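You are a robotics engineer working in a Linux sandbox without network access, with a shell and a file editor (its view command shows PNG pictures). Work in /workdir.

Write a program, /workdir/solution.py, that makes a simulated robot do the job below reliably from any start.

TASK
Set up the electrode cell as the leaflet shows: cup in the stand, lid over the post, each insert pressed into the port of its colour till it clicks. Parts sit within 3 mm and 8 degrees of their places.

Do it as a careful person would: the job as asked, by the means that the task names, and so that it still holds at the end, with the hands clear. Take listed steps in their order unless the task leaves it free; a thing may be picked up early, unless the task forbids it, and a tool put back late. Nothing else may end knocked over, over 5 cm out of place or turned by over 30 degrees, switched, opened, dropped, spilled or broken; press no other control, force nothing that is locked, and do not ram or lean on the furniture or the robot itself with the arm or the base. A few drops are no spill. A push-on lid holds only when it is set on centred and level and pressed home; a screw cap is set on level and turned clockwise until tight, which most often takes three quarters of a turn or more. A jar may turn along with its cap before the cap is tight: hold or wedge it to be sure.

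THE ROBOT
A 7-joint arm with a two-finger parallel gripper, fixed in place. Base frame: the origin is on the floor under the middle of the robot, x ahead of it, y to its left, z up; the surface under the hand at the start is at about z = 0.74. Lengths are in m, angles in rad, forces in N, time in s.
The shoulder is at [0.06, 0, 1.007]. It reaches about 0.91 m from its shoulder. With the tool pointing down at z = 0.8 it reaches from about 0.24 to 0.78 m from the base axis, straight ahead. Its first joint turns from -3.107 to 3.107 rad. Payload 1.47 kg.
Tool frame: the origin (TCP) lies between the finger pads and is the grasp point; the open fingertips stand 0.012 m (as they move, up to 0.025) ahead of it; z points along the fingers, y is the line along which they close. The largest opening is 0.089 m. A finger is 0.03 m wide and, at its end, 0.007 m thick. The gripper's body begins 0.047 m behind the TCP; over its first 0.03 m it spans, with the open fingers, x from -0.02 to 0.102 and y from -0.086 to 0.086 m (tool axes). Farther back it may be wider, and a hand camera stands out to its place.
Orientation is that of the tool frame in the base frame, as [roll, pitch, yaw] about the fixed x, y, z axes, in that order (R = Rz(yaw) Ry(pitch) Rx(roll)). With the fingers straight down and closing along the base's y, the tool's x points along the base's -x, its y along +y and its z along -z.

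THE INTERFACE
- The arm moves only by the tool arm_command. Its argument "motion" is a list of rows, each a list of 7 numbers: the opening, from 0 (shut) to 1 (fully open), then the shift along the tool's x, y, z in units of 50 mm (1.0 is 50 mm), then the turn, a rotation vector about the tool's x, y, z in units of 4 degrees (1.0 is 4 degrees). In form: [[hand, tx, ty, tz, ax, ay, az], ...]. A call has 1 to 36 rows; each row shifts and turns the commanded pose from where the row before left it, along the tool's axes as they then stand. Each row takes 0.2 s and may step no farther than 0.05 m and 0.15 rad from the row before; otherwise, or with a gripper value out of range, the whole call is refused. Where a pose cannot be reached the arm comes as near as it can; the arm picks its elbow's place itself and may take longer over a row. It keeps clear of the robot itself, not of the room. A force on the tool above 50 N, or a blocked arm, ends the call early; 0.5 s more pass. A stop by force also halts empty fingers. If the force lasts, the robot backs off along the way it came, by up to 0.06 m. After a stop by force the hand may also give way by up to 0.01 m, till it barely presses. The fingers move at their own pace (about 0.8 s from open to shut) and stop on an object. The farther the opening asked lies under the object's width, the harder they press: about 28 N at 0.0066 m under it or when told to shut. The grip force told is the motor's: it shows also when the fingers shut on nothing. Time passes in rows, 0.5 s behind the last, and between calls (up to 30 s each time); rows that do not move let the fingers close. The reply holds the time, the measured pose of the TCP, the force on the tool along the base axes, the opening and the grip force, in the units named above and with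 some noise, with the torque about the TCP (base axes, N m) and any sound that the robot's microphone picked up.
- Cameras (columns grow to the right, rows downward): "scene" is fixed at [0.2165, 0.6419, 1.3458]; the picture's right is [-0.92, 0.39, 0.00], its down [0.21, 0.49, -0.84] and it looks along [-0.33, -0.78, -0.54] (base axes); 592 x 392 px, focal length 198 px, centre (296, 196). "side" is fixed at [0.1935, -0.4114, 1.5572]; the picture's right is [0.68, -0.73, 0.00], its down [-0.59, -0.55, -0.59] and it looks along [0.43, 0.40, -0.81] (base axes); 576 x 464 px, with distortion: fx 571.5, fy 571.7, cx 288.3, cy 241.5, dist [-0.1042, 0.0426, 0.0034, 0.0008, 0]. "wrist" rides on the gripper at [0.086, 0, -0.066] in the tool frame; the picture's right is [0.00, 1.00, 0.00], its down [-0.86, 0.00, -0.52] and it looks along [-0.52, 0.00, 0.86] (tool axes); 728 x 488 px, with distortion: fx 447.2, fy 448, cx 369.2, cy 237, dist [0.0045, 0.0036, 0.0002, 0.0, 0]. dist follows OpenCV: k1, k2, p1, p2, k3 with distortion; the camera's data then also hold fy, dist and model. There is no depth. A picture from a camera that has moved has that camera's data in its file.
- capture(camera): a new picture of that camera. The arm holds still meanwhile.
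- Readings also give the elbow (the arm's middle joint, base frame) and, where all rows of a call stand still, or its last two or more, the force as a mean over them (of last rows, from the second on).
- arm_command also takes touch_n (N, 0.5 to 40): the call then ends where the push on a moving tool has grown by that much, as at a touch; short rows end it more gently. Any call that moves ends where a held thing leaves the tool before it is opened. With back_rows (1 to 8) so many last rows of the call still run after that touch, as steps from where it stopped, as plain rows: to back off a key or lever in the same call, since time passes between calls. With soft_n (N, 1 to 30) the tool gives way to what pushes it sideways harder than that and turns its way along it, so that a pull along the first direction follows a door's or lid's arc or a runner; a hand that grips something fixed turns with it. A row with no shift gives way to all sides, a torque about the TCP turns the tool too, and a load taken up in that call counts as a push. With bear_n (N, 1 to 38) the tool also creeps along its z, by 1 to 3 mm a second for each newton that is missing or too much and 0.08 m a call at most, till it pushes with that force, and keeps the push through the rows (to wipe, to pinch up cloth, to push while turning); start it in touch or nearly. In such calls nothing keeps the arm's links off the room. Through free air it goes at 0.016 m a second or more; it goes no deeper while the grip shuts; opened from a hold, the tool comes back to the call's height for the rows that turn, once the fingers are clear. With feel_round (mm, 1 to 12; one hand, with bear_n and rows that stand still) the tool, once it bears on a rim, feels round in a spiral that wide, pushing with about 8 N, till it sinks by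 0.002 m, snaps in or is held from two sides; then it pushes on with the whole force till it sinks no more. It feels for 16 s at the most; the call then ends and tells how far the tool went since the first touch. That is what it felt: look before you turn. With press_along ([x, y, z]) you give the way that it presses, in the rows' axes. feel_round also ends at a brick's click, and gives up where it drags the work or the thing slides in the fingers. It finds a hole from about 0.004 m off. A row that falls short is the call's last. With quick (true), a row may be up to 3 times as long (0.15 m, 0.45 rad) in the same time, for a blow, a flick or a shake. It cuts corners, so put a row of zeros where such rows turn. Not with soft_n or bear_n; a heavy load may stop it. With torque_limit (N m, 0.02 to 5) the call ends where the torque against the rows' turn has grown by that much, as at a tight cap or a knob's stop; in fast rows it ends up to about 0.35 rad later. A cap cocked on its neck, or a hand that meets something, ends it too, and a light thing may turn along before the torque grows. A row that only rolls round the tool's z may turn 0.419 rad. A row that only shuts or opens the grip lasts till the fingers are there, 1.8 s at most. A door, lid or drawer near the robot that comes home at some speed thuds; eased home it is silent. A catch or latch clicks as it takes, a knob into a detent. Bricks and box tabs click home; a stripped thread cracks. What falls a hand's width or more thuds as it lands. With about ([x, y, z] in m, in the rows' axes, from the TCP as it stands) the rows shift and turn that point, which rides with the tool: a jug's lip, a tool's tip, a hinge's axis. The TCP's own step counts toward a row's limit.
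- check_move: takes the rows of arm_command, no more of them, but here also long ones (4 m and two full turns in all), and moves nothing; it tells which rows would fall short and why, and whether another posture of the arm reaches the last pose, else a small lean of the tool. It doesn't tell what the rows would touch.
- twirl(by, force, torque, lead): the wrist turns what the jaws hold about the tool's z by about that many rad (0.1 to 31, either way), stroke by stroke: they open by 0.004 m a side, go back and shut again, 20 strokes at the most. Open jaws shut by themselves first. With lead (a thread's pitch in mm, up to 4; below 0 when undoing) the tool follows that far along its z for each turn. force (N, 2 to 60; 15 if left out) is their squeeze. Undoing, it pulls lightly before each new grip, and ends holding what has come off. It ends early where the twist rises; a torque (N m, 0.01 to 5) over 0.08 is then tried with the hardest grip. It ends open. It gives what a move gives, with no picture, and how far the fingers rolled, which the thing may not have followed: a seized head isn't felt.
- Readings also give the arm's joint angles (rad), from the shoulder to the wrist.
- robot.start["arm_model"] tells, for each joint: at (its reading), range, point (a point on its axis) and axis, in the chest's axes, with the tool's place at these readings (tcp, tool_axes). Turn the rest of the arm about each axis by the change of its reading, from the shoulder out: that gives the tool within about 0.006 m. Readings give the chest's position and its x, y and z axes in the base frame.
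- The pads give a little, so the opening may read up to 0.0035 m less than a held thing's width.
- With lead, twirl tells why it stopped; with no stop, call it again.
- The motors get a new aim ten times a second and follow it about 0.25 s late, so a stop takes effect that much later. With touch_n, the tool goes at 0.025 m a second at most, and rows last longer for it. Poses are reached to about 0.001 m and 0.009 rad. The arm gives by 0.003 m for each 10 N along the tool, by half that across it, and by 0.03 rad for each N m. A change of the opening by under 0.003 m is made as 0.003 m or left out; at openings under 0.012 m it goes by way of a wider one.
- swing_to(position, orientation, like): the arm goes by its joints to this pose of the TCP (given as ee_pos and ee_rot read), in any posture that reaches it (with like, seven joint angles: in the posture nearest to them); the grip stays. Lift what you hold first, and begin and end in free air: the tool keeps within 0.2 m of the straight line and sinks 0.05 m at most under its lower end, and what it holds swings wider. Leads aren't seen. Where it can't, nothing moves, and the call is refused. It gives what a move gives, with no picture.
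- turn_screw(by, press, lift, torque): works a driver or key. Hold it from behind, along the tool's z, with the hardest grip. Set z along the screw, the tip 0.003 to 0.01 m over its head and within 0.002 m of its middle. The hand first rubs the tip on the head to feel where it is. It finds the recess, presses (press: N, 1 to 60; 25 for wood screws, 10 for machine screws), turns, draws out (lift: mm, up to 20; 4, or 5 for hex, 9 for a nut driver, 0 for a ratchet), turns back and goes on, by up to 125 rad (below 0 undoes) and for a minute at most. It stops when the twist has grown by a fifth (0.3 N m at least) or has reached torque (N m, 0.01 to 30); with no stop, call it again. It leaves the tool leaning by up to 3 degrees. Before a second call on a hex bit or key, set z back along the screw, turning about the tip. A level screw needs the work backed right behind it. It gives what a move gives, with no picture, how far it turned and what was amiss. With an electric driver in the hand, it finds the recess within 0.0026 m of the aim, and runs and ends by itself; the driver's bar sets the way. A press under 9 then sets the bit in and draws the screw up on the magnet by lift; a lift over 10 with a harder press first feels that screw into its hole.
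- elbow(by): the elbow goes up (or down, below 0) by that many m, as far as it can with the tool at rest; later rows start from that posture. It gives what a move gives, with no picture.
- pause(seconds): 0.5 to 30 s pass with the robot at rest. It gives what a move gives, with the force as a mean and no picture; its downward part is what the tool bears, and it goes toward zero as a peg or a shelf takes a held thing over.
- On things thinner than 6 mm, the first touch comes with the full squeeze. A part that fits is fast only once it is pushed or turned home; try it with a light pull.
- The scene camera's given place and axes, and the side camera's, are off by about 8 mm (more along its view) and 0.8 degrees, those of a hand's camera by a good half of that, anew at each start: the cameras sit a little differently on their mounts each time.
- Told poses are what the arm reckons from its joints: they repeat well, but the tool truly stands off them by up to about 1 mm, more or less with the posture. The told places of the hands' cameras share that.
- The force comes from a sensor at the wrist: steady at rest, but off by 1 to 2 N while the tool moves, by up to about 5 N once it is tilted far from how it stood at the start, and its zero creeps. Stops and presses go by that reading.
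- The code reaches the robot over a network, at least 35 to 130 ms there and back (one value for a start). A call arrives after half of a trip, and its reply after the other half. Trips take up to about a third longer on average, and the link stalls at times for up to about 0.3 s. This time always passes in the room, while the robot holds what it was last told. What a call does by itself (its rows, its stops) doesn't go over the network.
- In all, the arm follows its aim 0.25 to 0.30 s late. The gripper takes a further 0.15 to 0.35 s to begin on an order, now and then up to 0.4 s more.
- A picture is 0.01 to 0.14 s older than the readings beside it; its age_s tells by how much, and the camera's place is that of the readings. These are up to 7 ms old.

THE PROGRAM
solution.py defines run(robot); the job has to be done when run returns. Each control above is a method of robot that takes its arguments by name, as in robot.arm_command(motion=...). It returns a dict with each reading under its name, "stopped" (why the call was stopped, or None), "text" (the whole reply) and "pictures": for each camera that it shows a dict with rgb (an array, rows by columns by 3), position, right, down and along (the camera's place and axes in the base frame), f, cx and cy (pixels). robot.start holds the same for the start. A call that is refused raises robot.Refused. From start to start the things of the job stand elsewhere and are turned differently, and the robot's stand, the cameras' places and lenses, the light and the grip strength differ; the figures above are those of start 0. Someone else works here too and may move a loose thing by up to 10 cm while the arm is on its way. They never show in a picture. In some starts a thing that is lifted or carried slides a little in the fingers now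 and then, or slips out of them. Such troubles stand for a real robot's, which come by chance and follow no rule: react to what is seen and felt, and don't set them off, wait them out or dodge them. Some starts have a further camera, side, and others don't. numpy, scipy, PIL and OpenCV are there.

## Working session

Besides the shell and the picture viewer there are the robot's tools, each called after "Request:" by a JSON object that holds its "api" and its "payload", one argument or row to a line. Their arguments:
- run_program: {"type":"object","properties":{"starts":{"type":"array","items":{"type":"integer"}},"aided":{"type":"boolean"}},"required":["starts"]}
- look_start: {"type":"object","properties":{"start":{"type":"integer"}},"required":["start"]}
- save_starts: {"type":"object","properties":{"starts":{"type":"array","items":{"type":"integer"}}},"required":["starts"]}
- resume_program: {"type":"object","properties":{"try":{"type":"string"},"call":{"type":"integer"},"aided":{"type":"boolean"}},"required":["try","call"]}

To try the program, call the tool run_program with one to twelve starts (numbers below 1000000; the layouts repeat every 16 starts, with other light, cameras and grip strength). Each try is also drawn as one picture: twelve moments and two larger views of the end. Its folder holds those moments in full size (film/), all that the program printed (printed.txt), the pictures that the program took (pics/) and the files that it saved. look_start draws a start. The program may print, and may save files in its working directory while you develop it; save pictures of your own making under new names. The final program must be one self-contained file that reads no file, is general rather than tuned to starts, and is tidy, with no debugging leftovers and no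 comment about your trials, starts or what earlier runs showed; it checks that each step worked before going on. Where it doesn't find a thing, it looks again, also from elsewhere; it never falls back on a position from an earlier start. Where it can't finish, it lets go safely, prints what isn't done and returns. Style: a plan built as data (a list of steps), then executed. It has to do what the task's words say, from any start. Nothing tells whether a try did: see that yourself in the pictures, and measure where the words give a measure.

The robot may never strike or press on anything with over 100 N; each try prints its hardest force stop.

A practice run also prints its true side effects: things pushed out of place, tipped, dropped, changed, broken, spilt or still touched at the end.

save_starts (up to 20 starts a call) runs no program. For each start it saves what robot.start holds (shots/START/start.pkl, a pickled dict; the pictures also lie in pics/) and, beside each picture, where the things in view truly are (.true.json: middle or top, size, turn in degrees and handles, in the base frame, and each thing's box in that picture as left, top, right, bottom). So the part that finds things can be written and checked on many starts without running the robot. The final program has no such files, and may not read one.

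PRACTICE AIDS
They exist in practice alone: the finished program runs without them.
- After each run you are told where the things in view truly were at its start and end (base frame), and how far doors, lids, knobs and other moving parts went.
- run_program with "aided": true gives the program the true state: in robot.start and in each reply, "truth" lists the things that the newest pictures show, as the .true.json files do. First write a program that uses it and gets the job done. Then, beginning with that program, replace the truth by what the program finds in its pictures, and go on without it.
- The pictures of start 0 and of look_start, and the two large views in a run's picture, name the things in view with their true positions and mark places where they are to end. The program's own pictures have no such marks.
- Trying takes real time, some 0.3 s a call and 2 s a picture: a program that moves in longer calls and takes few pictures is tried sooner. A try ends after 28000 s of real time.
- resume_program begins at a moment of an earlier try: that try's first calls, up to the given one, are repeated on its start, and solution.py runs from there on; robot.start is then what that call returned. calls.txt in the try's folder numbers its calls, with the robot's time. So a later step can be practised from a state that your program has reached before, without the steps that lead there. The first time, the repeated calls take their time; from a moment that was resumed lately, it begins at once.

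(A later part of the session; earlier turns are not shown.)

```bash
cd /workdir; cat src/2_vision.py
```

```text
# ---------------------------------------------------------------- pictures

class Mount:
    """Where the wrist camera sits in the tool frame: first as told, then as calibrated."""

    def __init__(self, picture, tool):
        left, _, right = np.linalg.svd(np.column_stack([picture[k] for k in ("right", "down", "along")]))
        self.seat = inverse(tool) @ pose(picture["position"], left @ right)


class View:
    """One wrist picture with its camera model and a mask of the pixels that nothing hides."""

    def __init__(self, picture, mount, tool, opening):
        rgb = picture["rgb"].astype(np.float32)
        grey = np.median(rgb[: rgb.shape[0] * 2 // 3: 4, ::4].reshape(-1, 3), axis=0)
        self.image = cv2.GaussianBlur(rgb * (grey.mean() / np.maximum(grey, 1)).astype(np.float32), (0, 0), 0.7)
        self.focal = np.array([picture["f"], picture.get("fy", picture["f"])])
        self.centre = np.array([picture["cx"], picture["cy"]]) - 0.5
        self.lens = np.array(picture.get("dist", np.zeros(5)), float)
        self.mount, self.tool, self.brightness = mount, tool, grey.mean()
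        self.clear = np.zeros(rgb.shape[:2], np.uint8)
        self.clear[3:-3, 3:-3] = 1
        for ranges in finger_boxes(opening):
            self.hide(carry(tool, box(*ranges)))

    @property
    def camera(self):
        return self.tool @ self.mount.seat

    def project(self, points, camera=None):
        q = carry(inverse(self.camera if camera is None else camera), points)
        depth = np.maximum(q[..., 2], 0.01)
        x, y = np.clip(q[..., 0] / depth, -3, 3), np.clip(q[..., 1] / depth, -3, 3)
        k1, k2, p1, p2, k3 = self.lens
        r2 = x * x + y * y
        gain = 1 + r2 * (k1 + r2 * (k2 + r2 * k3))
        bent = np.stack([x * gain + 2 * p1 * x * y + p2 * (r2 + 2 * x * x),
                         y * gain + 2 * p2 * x * y + p1 * (r2 + 2 * y * y)], -1)
        return bent * self.focal + self.centre

    def on_plane(self, pixels, z):
        """Where the rays of these pixels meet the level plane at height z."""
        flat = (np.asarray(pixels, float).reshape(-1, 1, 2) - self.centre) / self.focal
        flat = cv2.undistortPoints(flat, np.eye(3), self.lens).reshape(-1, 2)
        rays = np.column_stack([flat, np.ones(len(flat))]) @ self.camera[:3, :3].T
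        eye = self.camera[:3, 3]
        return eye + rays * ((z - eye[2]) / np.minimum(rays[:, 2:], -0.05))

    def scale_at(self, point):
        """Pixels per metre at this point."""
        return self.focal[0] / max(carry(inverse(self.camera), point)[2], 0.01)

    def hide(self, points):
        """Marks the outline of this convex body as hiding what lies behind it."""
        hull = cv2.convexHull(np.round(self.project(points)).astype(np.int32))
        cv2.fillConvexPoly(self.clear, hull, 0)
        cv2.polylines(self.clear, [hull], True, 0, 3)

    def behind(self, bodies):
        """The same picture without what these convex bodies hide."""
        view = copy.copy(self)
        view.clear = self.clear.copy()
        for points in bodies:
            view.hide(points)
        return view

    def sees(self, pixels):
        height, width = self.clear.shape
        return self.clear[np.clip(np.round(pixels[..., 1]), 0, height - 1).astype(int),
                          np.clip(np.round(pixels[..., 0]), 0, width - 1).astype(int)] > 0

    def sample(self, pixels):
        return cv2.remap(self.image, pixels.astype(np.float32), None, cv2.INTER_CUBIC,
                         borderMode=cv2.BORDER_REPLICATE)

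    def plan(self, z, cell):
        """The picture redrawn from straight above at height z, with a mask of what is seen and each cell's place."""
        height, width = self.clear.shape
        corners = self.on_plane(box((0, width), (0, height), (0,))[:, :2], z)
        eye = self.camera[:3, 3]
        low, high = np.maximum(corners.min(0), eye - 0.55), np.minimum(corners.max(0), eye + 0.55)
        xs, ys = np.meshgrid(np.arange(low[0], high[0], cell), np.arange(low[1], high[1], cell))
        places = np.dstack([xs, ys, np.full_like(xs, z)])
        pixels = self.project(places)
        return self.sample(pixels), self.sees(pixels), places

    def blobs(self, colour, shade=0.55):
        """The pixels of each patch of an insert's colour; black is what is under this share of the usual brightness."""
        hue, saturation, value = cv2.split(cv2.cvtColor(self.image, cv2.COLOR_RGB2HSV))
        if colour == "black":
            around = cv2.morphologyEx(value, cv2.MORPH_CLOSE, np.ones((45, 45), np.uint8))
            mask = (value < np.maximum(shade * self.brightness, 0.38 * around)) & (saturation * value < 25)
            mask = cv2.morphologyEx(mask.astype(np.uint8), cv2.MORPH_CLOSE, np.ones((7, 7), np.uint8)) > 0
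        else:
            off = np.abs((hue - INSERTS[colour].hue + 180) % 360 - 180)
            spread = {"yellow": 14, "red": 20, "blue": 14, "green": 35}[colour]
            mask = (off < spread) & (saturation > (0.33 if colour == "yellow" else 0.2)) & (saturation * value > 18)
        _, labels, stats, _ = cv2.connectedComponentsWithStats((mask & (self.clear > 0)).astype(np.uint8))
        return [np.argwhere(labels[top:top + rows, left:left + columns] == i)[:, ::-1] + (left, top)
                for i, (left, top, columns, rows, area) in enumerate(stats) if i and area >= 25]


# ---------------------------------------------------------------- outlines
# An outline gives, for an eye in the part's frame, rows of: a point on a visible edge, the
# direction across the edge, the direction along it, and how the colour changes across it.

BRIGHTER, DARKER, EITHER = np.ones(3), -np.ones(3), np.zeros(3)


def edge(points, across, along, change):
    return np.hstack(np.broadcast_arrays(points, across, along, change))


def circle(centre, radius, change, count=36, arc=(0, 360)):
    out = spoke(np.radians(arc[0] + (np.arange(count) + 0.5) / count * (arc[1] - arc[0])))
    return edge(centre + radius * out, out, np.cross(UP, out), change)


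def segment(start, end, across, change, count):
    points = np.linspace(start, end, count)
    return edge(points, across, unit(points[-1] - points[0]), change)


def facing(rows, eye):
    """How squarely each edge's wall faces the eye, from -1 to 1."""
    return (unit(eye - rows[:, :3]) * rows[:, 3:6]).sum(1)


def flanks(centre, radius, low, high, eye, change, count):
    """The two side edges of a cylinder along z."""
    toward = (eye - centre)[:2]
    half = np.arccos(min(radius / (np.linalg.norm(toward) + 1e-9), 1.0))
    outs = spoke(np.arctan2(toward[1], toward[0]) + np.array([half, -half]))
    rows = np.vstack([segment(centre + radius * out + low * UP, centre + radius * out + high * UP, out, change, count)
                      for out in outs])
    return rows if np.linalg.norm(toward) > 3 * radius else rows[:0]


def crossing(rows, eye, z):
    """How far from the z axis the line of sight of each edge point passes height z."""
    rays = rows[:, :3] - eye
    return np.linalg.norm((eye + rays * ((z - eye[2]) / rays[:, 2:3]))[:, :2], axis=1)


def passing(rows, eye, low, high, radius):
    """The edge points whose line of sight passes clear of a rod along z."""
    axis = np.outer(np.linspace(low, high, 12), UP) - eye
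    return rows[np.linalg.norm(np.cross(axis, unit(rows[:, None, :3] - eye)), axis=2).min(1) > radius]


def lid_outline(eye, filled=()):
    slant = np.degrees(np.arcsin((LID_RADIUS - TAB_RADIUS) / POST_OFFSET))
    face = -LID_FLANGE * UP * (eye[2] < 0)
    tab = face + POST_OFFSET * Y
    rows = [circle(face, LID_RADIUS, DARKER, 60, (180 - slant, 360 + slant)),
            circle(tab, TAB_RADIUS, DARKER, 18, (slant, 180 - slant))]
    for out in spoke(np.radians([slant, 180 - slant])):
        rows.append(segment(face + LID_RADIUS * out, tab + TAB_RADIUS * out, out, DARKER, 14))
    if eye[2] < 0:
        rows += [circle(face + port(colour)[:3, 3], part.stem_radius + 0.0005, BRIGHTER, 16)
                 for colour, part in INSERTS.items()]
        return np.vstack(rows + [circle(tab, POST_HOLE, BRIGHTER, 16)])
    for colour, part in INSERTS.items():
        rows.append(circle(port(colour)[:3, 3], PORT_RADIUS, BRIGHTER))
        if colour not in filled:
            rows.append(circle(port(colour)[:3, 3], part.port_bore, DARKER, 12))
    return np.vstack(rows)


def cup_outline(_eye):
    return np.vstack([circle(0 * UP, CUP_RADIUS, DARKER, 72), circle(0 * UP, CUP_BORE, BRIGHTER, 72)])


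def stand_outline(eye, empty=True):
    top, foot = circle(RING_HEIGHT * UP, RING_OUTER, BRIGHTER, 60), circle(0 * UP, RING_OUTER, BRIGHTER, 60)
    rows = [top[facing(top, eye) < 0], foot[facing(foot, eye) > 0.05],
            flanks(POST_OFFSET * Y, POST_RADIUS, 0.03, POST_HEIGHT - 0.005, eye, EITHER, 12)]
    for out in spoke(np.arange(4) * np.pi / 2):
        middle, half = PLATE_SHIFT * Y + PLATE_HALF * out - 0.001 * UP, 0.05 * np.cross(UP, out)
        rows.append(segment(middle - half, middle + half, out, DARKER, 30))
    if empty:
        lip = circle((RING_HEIGHT - 0.002) * UP, RING_INNER, DARKER, 60)
        floor = circle(0 * UP, RING_INNER, DARKER, 60)
        rows += [lip[crossing(lip, eye, 0) < RING_INNER - 0.002],
                 floor[crossing(floor, eye, RING_HEIGHT) < RING_INNER - 0.002]]
    return np.vstack(rows)


def paler(colour):
    """The change of colour on leaving an insert's head."""
    if INSERTS[colour].hue is None:
        return BRIGHTER
    rgb = cv2.cvtColor(np.float32([[[INSERTS[colour].hue, 1, 1]]]), cv2.COLOR_HSV2RGB)[0, 0]
    return rgb.mean() - rgb


def head_outline(colour, eye, flank_points=20):
    head, change = INSERTS[colour].head - 0.0005, paler(colour)
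    foot, top = circle(0 * UP, HEAD_RADIUS, change), circle(head * UP, HEAD_RADIUS, change)
    sign = np.sign(eye[2] - head / 2)
    return np.vstack([flanks(0 * UP, HEAD_RADIUS, 0.001, head - 0.001, eye, change, flank_points),
                      foot[sign * facing(foot, eye) > 0.03], top[sign * facing(top, eye) < 0]])


def insert_outline(colour, eye):
    part = INSERTS[colour]
    tip = circle((0.001 - part.stem) * UP, part.stem_radius, EITHER, 36)
    stem = flanks(0 * UP, part.stem_radius, 0.002 - part.stem, -0.008, eye, EITHER, 7)
    return np.vstack([head_outline(colour, eye, 7), stem, tip[facing(tip, eye) * (eye[2] + part.stem) > 0]])


def cup_flanks(eye):
    return flanks(0 * UP, CUP_WALL, 0.004 - CUP_HEIGHT, -0.006, eye, DARKER, 24)


def cup_silhouette(eye):
    rim, base = circle(-0.001 * UP, CUP_RADIUS, DARKER, 40), circle(-CUP_HEIGHT * UP, CUP_WALL, DARKER, 40)
    return np.vstack([rim[facing(rim, eye) * eye[2] < 0], base[facing(base, eye) * (eye[2] + CUP_HEIGHT) > 0],
                      cup_flanks(eye)])


def fallen_outline(name, eye):
    if name not in INSERTS:
        return lid_outline(eye) if name == "lid" else cup_silhouette(eye)
    part, change = INSERTS[name], EITHER if name in COLOURS else BRIGHTER
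    stem = flanks(0 * UP, part.stem_radius, -min(part.stem - 0.001, 0.04), -0.004, eye, change, 12)
    if name not in COLOURS:
        tip = circle(-part.stem * UP, part.stem_radius, change, 24)
        stem = np.vstack([stem, tip[facing(tip, eye) * (eye[2] + part.stem) > 0]])
    return np.vstack([passing(head_outline(name, eye, 16), eye, -0.015, 0, part.stem_radius + 0.001),
                      passing(stem, eye, 0, part.head, HEAD_RADIUS)])


# ---------------------------------------------------------------- fitting outlines to edges

def find_edges(view, outline, frame, reach):
    """Looks across each visible edge point, reach pixels each way, for the picture's own edge."""
    rows = outline(carry(inverse(frame), view.camera[:3, 3]))
    pixels = view.project(carry(frame, rows[:, :3]))
    visible = view.sees(pixels)
    rows, pixels = rows[visible], pixels[visible]
    if not len(rows):
        return np.zeros((0, 3)), np.zeros((0, 2)), np.zeros((0, 2)), np.zeros(0, bool)
    along = view.project(carry(frame, rows[:, :3] + 1e-4 * rows[:, 6:9])) - pixels
    across = view.project(carry(frame, rows[:, :3] + 1e-4 * rows[:, 3:6])) - pixels
    normal = unit(along[:, ::-1] * (1, -1))
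    normal *= np.where((normal * across).sum(1, keepdims=True) < 0, -1, 1)
    steps = np.arange(-reach - 1, reach + 1.01, 0.5)
    profile = view.sample(pixels[:, None] + steps[:, None] * normal[:, None])
    slope, steps = profile[:, 2:] - profile[:, :-2], steps[1:-1]
    strength = np.linalg.norm(slope, axis=2) * ((slope * rows[:, None, 9:]).sum(2) >= 0)
    before, here, after = strength[:, :-2], strength[:, 1:-1], strength[:, 2:]
    peaks = np.where((here >= before) & (here >= after), here, 0)
    best = np.argmax(np.sqrt(peaks) * np.exp(-0.5 * (steps[1:-1] / (1.3 * reach)) ** 2), axis=1)
    before, here, after, peak = (a[np.arange(len(rows)), best] for a in (before, here, after, peaks))
    offset = steps[1:-1][best] + 0.25 * np.clip((before - after) / np.minimum(before - 2 * here + after, -1e-6), -1, 1)
    return rows[:, :3], pixels + offset[:, None] * normal, normal, peak > 7


def robust_solve(misfit, start, spread, noise, rounds=4):
    """Gauss-Newton with Cauchy weights and a Gaussian prior about zero."""
    value = start.copy()
    for _ in range(rounds):
        errors = misfit(value)
        slopes = np.column_stack([(misfit(value + 1e-5 * step) - errors) / 1e-5 for step in np.eye(len(value))])
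        weighted = slopes.T / (1 + (errors / noise) ** 2) / noise ** 2
        value -= np.linalg.solve(weighted @ slopes + np.diag(spread ** -2.0), weighted @ errors + value / spread ** 2)
    return value


FREE = np.array([0.02, 0.02, 0.02, 0.5, 0.5, 0.5])
UPRIGHT = np.array([0.02, 0.02, 0.002, 1e-4, 1e-4, 0.5])
ROUND = np.array([0.02, 0.02, 0.01, 0.3, 0.3, 1e-4])
STANDING = np.array([0.01, 0.01, 0.0005, 0.003, 0.003, 1e-4])
SWAYING = np.array([0.01, 0.01, 0.002, 0.07, 0.07, 1e-4])
HELD = np.array([0.0004, 0.0007, 0.0004, 0.005, 0.005, 1e-4])
LYING = np.array([0.0001, 0.02, 0.02, 0.5, 0.02, 1e-4])
ROLLED = np.array([0.0002, 0.02, 0.02, 0.5, 0.005, 1e-4])
SLID = np.array([0.002, 0.0007, 0.002, 0.005, 0.04, 1e-4])
MOUNT_SPREAD = np.array([0.008, 0.008, 0.008, 0.015, 0.015, 0.015])
Sighting = namedtuple("Sighting", "frame support count")


def fit(views, outline, guess, spread, reaches=(6, 3, 2), mount=None, slack=0.9):
    """Fits a part's pose to its edges; support is the share of its outline within slack pixels of one.

    spread tells how far the pose may stray from the guess, along and about the guess's own
    axes. With a mount given, the camera's place on the hand is fitted too.
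    """
    spread = np.concatenate([spread, MOUNT_SPREAD]) if mount else np.asarray(spread, float)
    value, told = np.zeros(len(spread)), views[0].mount.seat

    def unpack(v):
        return guess @ nudged(np.eye(4), v[:6]), told @ nudged(np.eye(4), v[6:]) if mount else told

    def misfit(v):
        frame, seat = unpack(v)
        return np.concatenate([((view.project(carry(frame, points), view.tool @ seat) - pixels) * normal).sum(1)[ok]
                               for view, (points, pixels, normal, ok) in zip(views, edges)])

    for reach in reaches:
        edges = [find_edges(view, outline, unpack(value)[0], reach) for view in views]
        value = robust_solve(misfit, value, spread, max(0.4, reach / 4))
        if mount:
            mount.seat = unpack(value)[1]
    count = sum(len(ok) for *_, ok in edges)
    return Sighting(unpack(value)[0], float((np.abs(misfit(value)) < slack).sum() / max(count, 1)), count)


# ---------------------------------------------------------------- finding the parts

def best_of(sightings, support, count):
    good = [s for s in sightings if s.support >= support and s.count >= count]
    return max(good, key=lambda s: s.support * np.sqrt(s.count), default=None)


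def peaks_of(score, places, number, apart):
    """The places of the highest scores, at least apart cells from each other."""
    score, out = score.copy(), []
    for _ in range(number):
        _, _, _, (column, row) = cv2.minMaxLoc(score)
        out.append(places[row, column])
        cv2.circle(score, (column, row), apart, float(score.min()), -1)
    return out


def find_lid(view, z):
    """Finds the lid, top face about at height z, by the pattern of its coloured rings."""
    rings = []
    for colour in COLOURS:
        for pixels in view.blobs(colour):
            places = view.on_plane(pixels, z)
            middle = (places.min(0) + places.max(0)) / 2
            if 0.5 < np.linalg.norm(places - middle, axis=1).max() / PORT_RADIUS < 1.8:
                rings.append((colour, middle))
    sightings = []
    for (first, a), (second, b) in itertools.combinations(rings, 2):
        side = port(second)[:3, 3] - port(first)[:3, 3]
        if first == second or not 0.65 < np.linalg.norm(b - a) / np.linalg.norm(side) < 1.45:
            continue
        if any(np.linalg.norm(s.frame[:3, 3] - a) < 0.03 and s.support > 0.7 for s in sightings):
            continue
        rotation = turn_onto(unit(side), unit(b - a))
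        guess = pose((a + b) / 2 - rotation @ (port(first)[:3, 3] + side / 2), rotation)
        matched = [(port(c)[:3, 3], p) for c, p in rings if np.linalg.norm((guess @ port(c))[:3, 3] - p) < 0.009]
        if len(matched) < 3:
            continue
        points, pixels = np.array([m[0] for m in matched]), view.project(np.array([m[1] for m in matched]))
        change = robust_solve(lambda v: (view.project(carry(nudged(guess, v), points)) - pixels).ravel(),
                              np.zeros(6), np.array([0.02, 0.02, 0.01, 0.2, 0.2, 0.5]), 1.0, 8)
        sightings.append(fit([view], lid_outline, nudged(guess, change), FREE, (5, 4, 3, 2)))
    return best_of([s for s in sightings if not has_fallen(s.frame) and abs(s.frame[2, 3] - z) < 0.04], 0.6, 150)


def find_cup(view, z):
    """Finds the cup, rim about at height z, by its rim: a thin bright ring."""
    cell = 0.001
    rgb, seen, places = view.plan(z, cell)
    ridge = cv2.morphologyEx(rgb.mean(2), cv2.MORPH_TOPHAT, cv2.getStructuringElement(cv2.MORPH_ELLIPSE, (7, 7)))
    ridge = np.minimum(ridge, 25) * seen
    rim, scores = (CUP_RADIUS + CUP_BORE) / 2 / cell * spoke(np.linspace(0, 2 * np.pi, 200)), []
    for stretch, way in [(0, X), *itertools.product((-0.14, 0.14), spoke(np.arange(4) * np.pi / 4))]:
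        points = np.round(rim + stretch * np.outer(rim @ way, way) + 40).astype(int)
        ring = np.zeros((81, 81), np.float32)
        ring[points[:, 1], points[:, 0]] = 1
        kernel = (cv2.GaussianBlur(ring, (0, 0), 0.8) - cv2.GaussianBlur(ring, (0, 0), 5)) / ring.sum()
        scores.append(cv2.filter2D(ridge, -1, kernel))
    sightings = []
    for place in peaks_of(np.max(scores, axis=0), places, 3, 20):
        for slope in [0 * X, *(0.2 * spoke(np.arange(4) * np.pi / 2))]:
            sightings.append(fit([view], cup_outline, pose(place, turn(slope)), ROUND, (6, 4, 3, 2)))
            if sightings[-1].support > 0.85:
                break
    return best_of([s for s in sightings if tilt(s.frame) < 0.6 and abs(s.frame[2, 3] - z) < 0.03], 0.7, 90)


def find_stand(view, floor, outline):
    """Finds the stand by its dark ring, then its turn by the plate and the post."""
    cell = 0.002
    rgb, seen, places = view.plan(floor + RING_HEIGHT * 0.8, cell)
    grey = np.where(seen, rgb.mean(2), np.median(rgb[seen]))
    radius = np.hypot(*np.mgrid[-28:29, -28:29]) * cell
    ring, around = (radius > RING_INNER) & (radius < RING_OUTER), (radius > 0.041) & (radius < 0.052)
    score = cv2.filter2D(grey, -1, (around / around.sum() - ring / ring.sum()).astype(np.float32))
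    sightings = []
    for place in peaks_of(score, places, 3, 20):
        trials = [fit([view], outline, pose((*place[:2], floor), turn(angle * UP)), UPRIGHT, (8, 5))
                  for angle in np.arange(6) * np.pi / 12]
        square = max(trials, key=lambda s: s.support).frame
        trials = [fit([view], outline, square @ spun(angle), UPRIGHT, (9, 5, 3, 2))
                  for angle in np.arange(4) * np.pi / 2]
        sightings.append(max(trials, key=lambda s: s.support))
    return best_of(sightings, 0.74, 140)


def find_standing(view, z, colour, spread=STANDING):
    """Finds an insert that stands in a hole with the foot of its head at height z; any sway is left out of its pose."""
    sightings = []
    for pixels in view.blobs(colour):
        middle = view.on_plane(pixels.mean(0), z + INSERTS[colour].head / 2)[0]
        area = len(pixels) / view.scale_at(middle) ** 2
        if HEAD_RADIUS ** 2 < area < 3 * HEAD_RADIUS * (INSERTS[colour].head + 0.02):
            seen = fit([view], partial(head_outline, colour), pose((*middle[:2], z)), spread, (8, 5, 3, 2))
            if tilt(seen.frame) < 0.25:
                sightings.append(seen._replace(frame=pose(seen.frame[:3, 3])))
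    return best_of(sightings, 0.75, 30)


def find_loose(views, floor, colour):
    """Finds an insert on its side, or the stopper on its stem, on something about at the height floor.

    One pose has to fit pictures from two places: that gives the height, and no drawing passes.
    """
    view, part, guesses = views[0], INSERTS[colour], []
    length = part.head if colour in COLOURS else part.head + part.stem
    for pixels in view.blobs(colour) + ([] if colour in COLOURS else view.blobs(colour, 0.72)):
        places = view.on_plane(pixels, floor + HEAD_RADIUS)
        middle = places.mean(0)
        if not 0.25 < len(pixels) / view.scale_at(middle) ** 2 / (2 * HEAD_RADIUS * length) < 1.8:
            continue
        along = np.linalg.svd(places - middle, full_matrices=False)[2][0]
        for way in (along, -along):
            reach = (places - middle) @ way
            foot = middle + ((reach.max() + reach.min() + length) / 2 - part.head) * way
            guess = shifted(spun(np.arctan2(way[1], way[0])), (*foot[:2], floor)) @ lying(colour)
            guesses.append((guess, LYING + (0.015, 0, 0, 0, 0, 0)))
        if colour not in COLOURS:
            foot = view.on_plane(pixels.mean(0), floor + part.stem + 0.004)[0] - 0.004 * UP
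            guesses.append((pose(foot), STANDING + (0, 0, 0.015, 0, 0, 0)))
    sightings = [fit(views, partial(fallen_outline, colour), guess, spread, (7, 5, 3, 2, 2), slack=1.2)
                 for guess, spread in guesses]
    whole = [seen for seen in sightings if -0.012 < seen.frame[2, 3] - floor < 0.04
             and all(len(find_edges(v, partial(fallen_outline, colour), seen.frame, 2)[0]) > 35 for v in views)]
    return best_of(whole, 0.75 if colour in COLOURS else 0.84, 0)


def match_sides(view, z, frame, rows, number):
    """Level poses at height z in which both sides of a pale part's outline, lying in this frame, meet edges."""
    cell, half = 0.002, 45
    rgb, seen, places = view.plan(z, cell)
    slope = np.dstack(np.gradient(cv2.GaussianBlur(rgb.min(2), (0, 0), 0.8))[::-1])
    slope *= (seen / (np.linalg.norm(slope, axis=2) + 2))[..., None]
    points, inward = carry(frame, rows[:, :3]), rows[:, 3:6] @ frame[:3, :3].T * rows[:, 9:10]

    def match(spot, side):
        cells = np.round(carry(spot, points[side])[:, :2] / cell).astype(int) + half
        kernel = np.zeros((2 * half + 1, 2 * half + 1, 2), np.float32)
        np.add.at(kernel, (cells[:, 1], cells[:, 0]), carry(spot, inward[side])[:, :2])
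        return sum(cv2.filter2D(slope[..., i], -1, kernel[..., i]) for i in range(2))

    spots = [spun(angle) for angle in np.arange(36) * np.pi / 18]
    scores = [np.minimum(match(spot, points[:, 1] < 0), match(spot, points[:, 1] > 0)) for spot in spots]
    peaks = peaks_of(np.max(scores, axis=0), np.dstack([places, np.argmax(scores, axis=0)]), number, 12)
    return [shifted(spots[int(best)], place) for *place, best in peaks]


def find_upturned_lid(view, floor):
    """Finds the lid on its top, about at the height floor: its outline without the coloured rings."""
    def is_plain(frame):
        ports = view.project(carry(frame, PORT_CIRCLE * spoke(np.linspace(0, 2 * np.pi, 60))))
        return np.mean(np.ptp(view.sample(ports[None]), axis=2) > 40) < 0.1

    sightings = [fit([view], lid_outline, spot @ shifted(lying("lid"), -LID_FLANGE * UP), FREE, (7, 5, 3, 2), slack=1.5)
                 for spot in match_sides(view, floor + LID_FLANGE, lying("lid"), lid_outline(-UP), 5)]
    return best_of([s for s in sightings if abs(s.frame[2, 3] - floor) < 0.05 and is_plain(s.frame)], 0.8, 100)


def glass_cues(view):
    """For each pixel, however faint: the direction of an edge, as a doubled angle, and any thin bright line."""
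    slope = np.gradient(view.image, axis=1) + 1j * np.gradient(view.image, axis=0)
    edges = (slope ** 2).sum(2) / ((np.abs(slope) ** 2).sum(2) + 6)
    ridge = cv2.morphologyEx(view.image.mean(2), cv2.MORPH_TOPHAT, np.ones((9, 9), np.uint8))
    cues = np.dstack([edges.real, edges.imag, cv2.dilate(np.clip(ridge / 8 - 0.5, 0, 1), None)])
    return cv2.GaussianBlur(cues.astype(np.float32), (0, 0), 1.0) * view.clear[..., None]


def cup_evidence(view, cues, frames):
    """How well the cup's silhouette and its bright rim show in each of these like poses; None if out of sight."""
    rows = cup_silhouette(carry(inverse(frames[0]), view.camera[:3, 3]))
    rim = (CUP_RADIUS + CUP_BORE) / 2 * spoke(np.arange(40) * np.pi / 20) - 0.001 * UP
    pixels = view.project(np.array([carry(frame, np.vstack([rows[:, :3], rim])) for frame in frames]))
    if view.sees(pixels[0]).mean() < 0.7:
        return None
    along = unit(view.project(carry(frames[0], rows[:, :3] + 1e-4 * rows[:, 6:9])) - pixels[0, :len(rows)]) @ (1, -1j)
    found = cv2.remap(cues, pixels.astype(np.float32), None, cv2.INTER_LINEAR)
    return -(found[:, :len(rows)] @ (1, 1j, 0) * along ** 2).real.mean(1), found[:, len(rows):, 2].mean(1)


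class LyingCupFinder:
    """Finds the cup on its side. Glass is faint and easily mistaken, so all pictures shown to it count together."""

    FRAME = pose(CUP_HEIGHT / 2 * X, lying("cup")[:3, :3])
    TRIALS = [[pose((x, y, z), turn(angle * UP)) for x, y, z, angle in itertools.product(*ranges)] for ranges in (
        (np.arange(-5, 6) * 0.003, np.arange(-2, 3) * 0.003, (0,), (-0.1, 0, 0.1)),
        np.outer((0.002, 0.002, 0.003, 0.04), (-1, 0, 1)), np.outer((0.001, 0.001, 0.002, 0.02), (-1, 0, 1)))]

    def __init__(self):
        self.pictures, self.spots = [], []

    def climb(self, spot):
        """The best pose near this one: its score, the pose, and whether the last and another picture bear it out."""
        for trials in self.TRIALS:
            spots = spot @ np.array([np.eye(4), *trials])
            shown = [cup_evidence(*picture, spots @ self.FRAME) for picture in self.pictures]
            evidence = np.array([part for part in shown if part])
            if not len(evidence):
                return 0, spot, False
            scores = (evidence.sum(0) / (len(evidence) + 0.5)).prod(0)
            spot, last = spots[scores.argmax()], evidence[-1, :, scores.argmax()].prod()
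        return scores.max(), spot, len(evidence) > 1 and bool(shown[-1]) and last > 0.12

    def __call__(self, view, floor):
        self.pictures.append((view, glass_cues(view)))
        spots = match_sides(view, floor + CUP_RADIUS, self.FRAME, cup_flanks(-X), 6)
        climbed = [self.climb(spot) for spot in self.spots + spots + [spot @ spun(np.pi) for spot in spots]]
        climbed.sort(key=lambda result: -result[0])
        self.spots = [spot for _, spot, _ in climbed[:4]]
        score, spot, borne_out = climbed[0]
        return Sighting(spot @ self.FRAME, score, 1) if score > 0.22 and borne_out else None


def calibrate(views, lids):
    """Fits the camera's place on the hand so that all these views show one and the same lid."""
    mount, marks = views[0].mount, np.array([port(colour)[:3, 3] for colour in INSERTS] + [POST_OFFSET * Y])
    pixels = [view.project(carry(lid, marks)) for view, lid in zip(views, lids)]

    def misfit(v):
        points, seat = carry(nudged(lids[-1], v[:6]), marks), mount.seat @ nudged(np.eye(4), v[6:])
        return np.concatenate([(view.project(points, view.tool @ seat) - seen).ravel()
                               for view, seen in zip(views, pixels)])

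    value = np.zeros(12)
    for noise in (20, 5, 1):
        value = robust_solve(misfit, value, np.concatenate([FREE, MOUNT_SPREAD]), noise)
    mount.seat = mount.seat @ nudged(np.eye(4), value[6:])
    return fit(views, lid_outline, nudged(lids[-1], value[:6]), FREE, (3, 2), mount)
```

```bash
cd /workdir; cat src/3_arm.py; cat src/9_dev.py
```

```text
# ---------------------------------------------------------------- the arm

FULL_OPENING = 0.0888
UPPER_ARM, FOREARM, FOREARM_SKEW = 0.2977, 0.3512, 0.2225
WRIST_BACK, WRIST_ASIDE = 0.247, 0.076
Posture = namedtuple("Posture", "spare roll bend")


def hand_axes(yaw, lean=0.0):
    """Fingers down, the camera's side toward yaw, the fingertips leaning that way by lean."""
    return turn(yaw * UP) @ turn(-lean * Y) @ np.diag([1.0, -1.0, -1.0])


def hand_boxes(opening):
    """The whole hand as boxes in the tool frame: fingers, their links, body, camera and wrist."""
    inner, back = opening / 2, fingertip(opening) - 0.05
    links = [((-0.02, 0.02), span, (-0.05, back)) for span in ((-inner - 0.042, -inner), (inner, inner + 0.042))]
    body = [((-0.022, 0.04), (-0.086, 0.086), (-0.077, -0.047)), ((-0.04, 0.04), (-0.086, 0.086), (-0.2, -0.077))]
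    camera, wrist = ((0, 0.104), (-0.045, 0.045), (-0.2, -0.047)), ((-0.05, 0.05), (-0.05, 0.05), (-0.33, -0.12))
    return np.array(finger_boxes(opening) + links + body + [camera, wrist])


def trouble_at(stop):
    kind = Trouble if "left the tool" in stop else Blocked
    return kind(f"the hand was stopped on its way: {stop}")


def clearance(tool, boxes, points):
    """The least distance from the hand to any of these points."""
    if not len(points):
        return 1.0
    local = carry(inverse(tool), points)[:, None]
    outside = np.maximum(boxes[:, :, 0] - local, local - boxes[:, :, 1])
    return float((np.linalg.norm(np.maximum(outside, 0), axis=2) + np.minimum(outside.max(2), 0)).min())


def lowest(tool, boxes):
    """The height of the hand's lowest corner."""
    return float(tool[2, 3] + (boxes * tool[2, :3, None]).min(2).sum(1).min())


class Arm:
    """Moves the tool to poses in the base frame and keeps the latest readings."""

    def __init__(self, robot):
        self.robot, self.reading = robot, robot.start
        self.shoulder = np.add(robot.start["chest position"], robot.start["arm_model"]["point"][0])
        self.aim, self.hand, self.clicks = self.tool, 1.0, 0
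        self.mount = Mount(robot.start["pictures"]["wrist"], self.tool)

    @property
    def tool(self):
        return pose(self.reading["ee_pos"], Rotation.from_euler("xyz", self.reading["ee_rot"]).as_matrix())

    @property
    def opening(self):
        return self.reading["grip_width"]

    @property
    def force(self):
        return np.array(self.reading.get("mean force", self.reading["force"]), float)

    def look(self):
        return View(self.robot.capture(camera="wrist")["pictures"]["wrist"], self.mount, self.tool, self.opening)

    def bearing(self, point):
        return float(np.arctan2(*(point - self.shoulder)[1::-1]))

    def posture(self, tool):
        """With the elbow up: how much farther the arm could stretch, the last joint's angle, and
        the least angle between hand and forearm while the hand leans over from straight down."""
        along = tool[:3, 2]
        flange = tool[:3, 3] - WRIST_BACK * along - self.shoulder
        forearm, usual = flange, turn_onto(-UP, along) @ spoke(self.bearing(tool[:3, 3]))
        for _ in range(2):
            aside = unit(forearm - (forearm @ along) * along)
            aside *= np.copysign(1, aside @ usual)
            wrist = flange - WRIST_ASIDE * aside
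            span = np.linalg.norm(wrist)
            cosine = (span ** 2 + FOREARM ** 2 - UPPER_ARM ** 2) / (2 * span * FOREARM)
            dip = np.arccos(np.clip(cosine, -1, 1)) + FOREARM_SKEW
            forearm = turn(dip * unit(np.cross(UP, wrist))) @ wrist
        roll = np.arctan2(np.cross(aside, tool[:3, 0]) @ along, aside @ tool[:3, 0])
        bend = np.arccos((unit(np.linspace(-UP, along, 6)) @ unit(forearm)).max())
        return Posture(UPPER_ARM + FOREARM - span, roll, bend)

    def strain(self, tool):
        """0 for an easy pose, rising toward the limits of stretch, roll and bend, 1 or more beyond them."""
        spare, roll, bend = self.posture(tool)
        return max((0.03 - spare) / 0.024, (abs(roll) - 2.3) / 0.5, (0.35 - bend) / 0.2, 0.0)

    def within_reach(self, tool, pivot):
        """The pose, tipped about the pivot as little as the arm's reach and the wrist's bend ask."""
        axis = spoke(self.bearing(pivot) - np.pi / 2)
        for tip in sorted(np.arange(-12, 18) * 0.04, key=abs):
            option = turned_about(tool, pivot, tip * axis)
            spare, _, bend = self.posture(option)
            if spare > 0.015 and bend > 0.3:
                return option
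        return tool

    def viewpoint(self, point, yaw, lean, range_):
        """The tool pose that shows the point in mid-picture; yaw is counted from straight outward."""
        axes = hand_axes(self.bearing(point) + yaw, lean)
        focus = carry(self.mount.seat, np.array([0, -0.08, 1]) * range_)
        return self.within_reach(pose(point - axes @ focus, axes), point)

    def raise_elbow(self):
        with suppress(self.robot.Refused):
            self.reading = self.robot.elbow(by=0.2)
        self.aim = self.tool

    def is_wound(self):
        return abs(self.reading["joint angles"][0] - self.bearing(self.tool[:3, 3])) > 1.5

    def unwind(self):
        """Goes by the joints to the usual posture, high over the bench: elbow up, wrist bent down."""
        with suppress(self.robot.Refused):
            self.reading = self.robot.swing_to(position=[0.45, 0.0, 1.15], orientation=[np.pi, 0.0, 0.0],
                                               like=[0.0, 0.0, 0.0, 1.8, 0.0, 1.3, 0.0])
        self.aim = self.tool

    def rows_to(self, target, step):
        """Rows along the straight line, turning the way round that the last joint allows."""
        start = self.aim
        roll_now = self.reading["joint angles"][6]
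        roll_then = np.clip(self.posture(target).roll + wrap(roll_now - self.posture(start).roll) / 2, -np.pi, np.pi)
        wanted = roll_then - roll_now + self.bearing(start[:3, 3]) - self.bearing(target[:3, 3])
        swing = turn_vector(turn_onto(start[:3, 2], target[:3, 2]))
        roll = wanted + wrap(heading(inverse(pose(rotation=turn(swing)) @ start) @ target) - wanted)
        shift = target[:3, 3] - start[:3, 3]
        count = max(1, int(np.ceil(max(np.linalg.norm(shift) / step, np.hypot(roll, np.linalg.norm(swing)) / 0.13))))
        axes = [turn(swing * i / count) @ start[:3, :3] @ turn(roll * UP * i / count) for i in range(count + 1)]
        return [[self.hand, *(shift @ a / count / 0.05), *(turn_vector(a.T @ b) / np.radians(4))]
                for a, b in zip(axes, axes[1:])]

    def still(self, count):
        return [[self.hand, 0, 0, 0, 0, 0, 0]] * count

    def send(self, rows, **options):
        """Runs the rows; tells why they were stopped, if they were."""
        for first in range(0, len(rows), 36):
            motion = [[float(v) for v in row] for row in rows[first:first + 36]]
            try:
                self.reading = self.robot.arm_command(motion=motion, **options)
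            except self.robot.Refused as refusal:
                raise Trouble(f"a move was refused: {refusal}") from refusal
            self.clicks += any(sound in str(self.reading.get("heard")) for sound in ("snap", "click"))
            if self.reading["stopped"] or "out of reach" in self.reading["text"]:
                self.aim = self.tool
                return self.reading["stopped"] or "out of reach"
        return None

    def move(self, target, step=0.04, **options):
        """Moves in a straight line; tells why it did not arrive, if it did not."""
        stop = self.send(self.rows_to(target, step) + self.still(2), **options)
        if stop is None:
            self.aim = target
        return stop

    def go(self, target, step=0.04):
        """Moves through free air and corrects what is left; it is trouble not to arrive."""
        for _ in range(3):
            stop = self.move(target, step) if self.aim is not target else None
            if stop and "reach" not in stop:
                raise trouble_at(stop)
            if np.linalg.norm(self.force) > 12:
                raise Blocked("the hand has met something")
            if distance(self.tool, target) < 0.0015 and angle_between(self.tool, target) < 0.012:
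                self.aim = halfway(target, self.tool)
                return
            self.aim = self.tool
        if distance(self.tool, target) > 0.004 or angle_between(self.tool, target) > 0.03:
            raise Blocked("the hand did not get to its place")

    def feel_to(self, target, force, step=0.004):
        """Moves slowly; tells whether it met something on the way."""
        start = self.aim
        stop = self.move(target, step, touch_n=force)
        if stop and "as was asked" not in stop:
            raise trouble_at(stop)
        if stop and angle_between(start, target) < 0.002:
            way = unit(target[:3, 3] - start[:3, 3])
            self.aim = shifted(start, way * ((self.tool[:3, 3] - start[:3, 3]) @ way))
        return stop is not None

    def press(self, rest, force, depth):
        """Pushes straight down in small steps, without side load, till a click, that force or that depth."""
        start, clicks = self.tool, self.clicks
        for _ in range(40):
            load, drift = self.force - rest, self.tool[:3, 3] - start[:3, 3]
            if self.clicks > clicks or load[2] > force or -drift[2] > depth:
                return
            aside = (0.0002 * load - 0.4 * drift) * (1, 1, 0)
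            if self.move(shifted(self.aim, aside - 0.001 * UP)):
                return

    def grip(self, opening):
        self.hand = float(np.clip(opening / FULL_OPENING, 0, 1))
        self.send(self.still(3))

    def release(self, opening):
        """Takes the downward load off the fingers, then opens them."""
        self.move(shifted(self.aim, (self.tool[2, 3] - self.aim[2, 3]) * UP))
        self.grip(opening)


# ---- dev only
import pickle as _pickle
_LOG = []
_N = [0]
_OUT = []
def _fmt(a):
    if isinstance(a, Sighting):
        f = a.frame
        return f"[{f[0,3]*1000:.1f} {f[1,3]*1000:.1f} {f[2,3]*1000:.1f}] h{np.degrees(heading(f)):.1f} z[{f[0,2]:.3f} {f[1,2]:.3f}] s{a.support:.2f}/{a.count}"
    if isinstance(a, np.ndarray) and a.shape == (4, 4): return _fmt(Sighting(a, 0, 0))[:-8]
    if isinstance(a, (np.ndarray, tuple)): return "(" + " ".join(f"{x:.2f}" if abs(x) > .05 else f"{x:.3f}" for x in a) + ")"
    if isinstance(a, float): return f"{a:.3f}"
    return str(a)
def _change(a, b):
    c = inverse(a) @ b
    return 1000 * c[:3, 3], np.degrees(turn_vector(c[:3, :3]))
def note(*a): _OUT.append(f"#{_N[0]} " + " ".join(_fmt(x) for x in a))
_print = print
def print(*a):
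    _OUT.append(f"#{_N[0]} >>> " + " ".join(map(str, a)))
    if not str(a[0]).startswith("done"): _print(f"#{_N[0]}", *a)
_KNOWN = ('stopped', 'text', 't', 'ee_pos', 'ee_rot', 'force', 'torque', 'grip_width', 'finger_force', 'joint angles', 'elbow', "joints allow a turn about the tool's z of", 'chest position', 'chest axes', 'truth', 'pictures', 'stops so far', 'mean force', 'taken')
class _Spy:
    def __init__(s, robot): s._r = robot; s.start = robot.start; s.Refused = robot.Refused; s.last = robot.start; s.mount = None
    def __getattr__(s, name):
        f = getattr(s._r, name)
        def call(**kw):
            r = _drop(s, f, name, kw) or f(**kw); _N[0] += 1
            _LOG.append((name, kw, {k: v for k, v in r.items() if k != 'pictures'}))
            if name == 'capture':
                d = dict(r["pictures"][kw['camera']]); d.update(ee_pos=s.last['ee_pos'], ee_rot=s.last['ee_rot'], grip_width=s.last['grip_width'], seat=_JOB[0].arm.mount.seat, truth=r.get('truth'),
                    job={k: copy.deepcopy(v) for k, v in vars(_JOB[0]).items() if k != 'arm' and isinstance(v, (dict, list, set, str, np.ndarray, type(None)))})
                d['rgb'] = cv2.imencode('.png', d['rgb'])[1]
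                _pickle.dump(d, open(f"v{_N[0]:03d}.pkl", "wb"))
            elif 'ee_pos' in r:
                s.last = r
                extra = {k: str(v)[:70] for k, v in r.items() if k not in _KNOWN}
                _OUT.append(f"  .{_N[0]} t{r['t']} {name[:5]} {len(kw.get('motion', []))} {[f'{k}={v}' for k, v in kw.items() if k != 'motion'] or ''} p{r['ee_pos']} F{r.get('mean force', r['force'])} w{r['grip_width']} g{r['finger_force']} j7 {r['joint angles'][6]} {extra or ''}")
            return r
        return call
_JOB = []
_RNG = np.random.default_rng()
_DROPS = {}   # part -> metres of carrying after which the fingers open
_GONE = [0.0]
def _drop(s, f, name, kw):
    job = _JOB[0] if _JOB else None
    if name != 'arm_command' or job is None or job.held not in _DROPS: _GONE[0] = 0.0 if name == 'arm_command' else _GONE[0]; return None
    rows = kw['motion']
    for i, row in enumerate(rows):
        _GONE[0] += 0.05 * np.linalg.norm(row[1:4])
        if _GONE[0] > _DROPS[job.held]:
            del _DROPS[job.held]; w = (job.arm.opening + 0.008) / 0.0888
            f(motion=rows[:max(i, 1)] + [[w] + r[1:] for r in rows[max(i, 1):i + 3]] + [[w, 0, 0, 0, 0, 0, 0]] * 2)
            r = dict(f(motion=[[0, 0, 0, 0, 0, 0, 0]] * 3)); r['stopped'] = 'DROP left the tool'; _N[0] += 1
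            note("DROP", job.held, r['ee_pos']); return r
_init = Job.__init__
def _init2(self, robot): _JOB.append(self); _init(self, robot)
Job.__init__ = _init2
_run = run
def run(robot):
    try: globals().get('_dev_run', _run)(_Spy(robot))
    finally:
        _pickle.dump(_LOG, open("log.pkl", "wb")); open("notes.txt", "w").write("\n".join(_OUT) + "\n")
```

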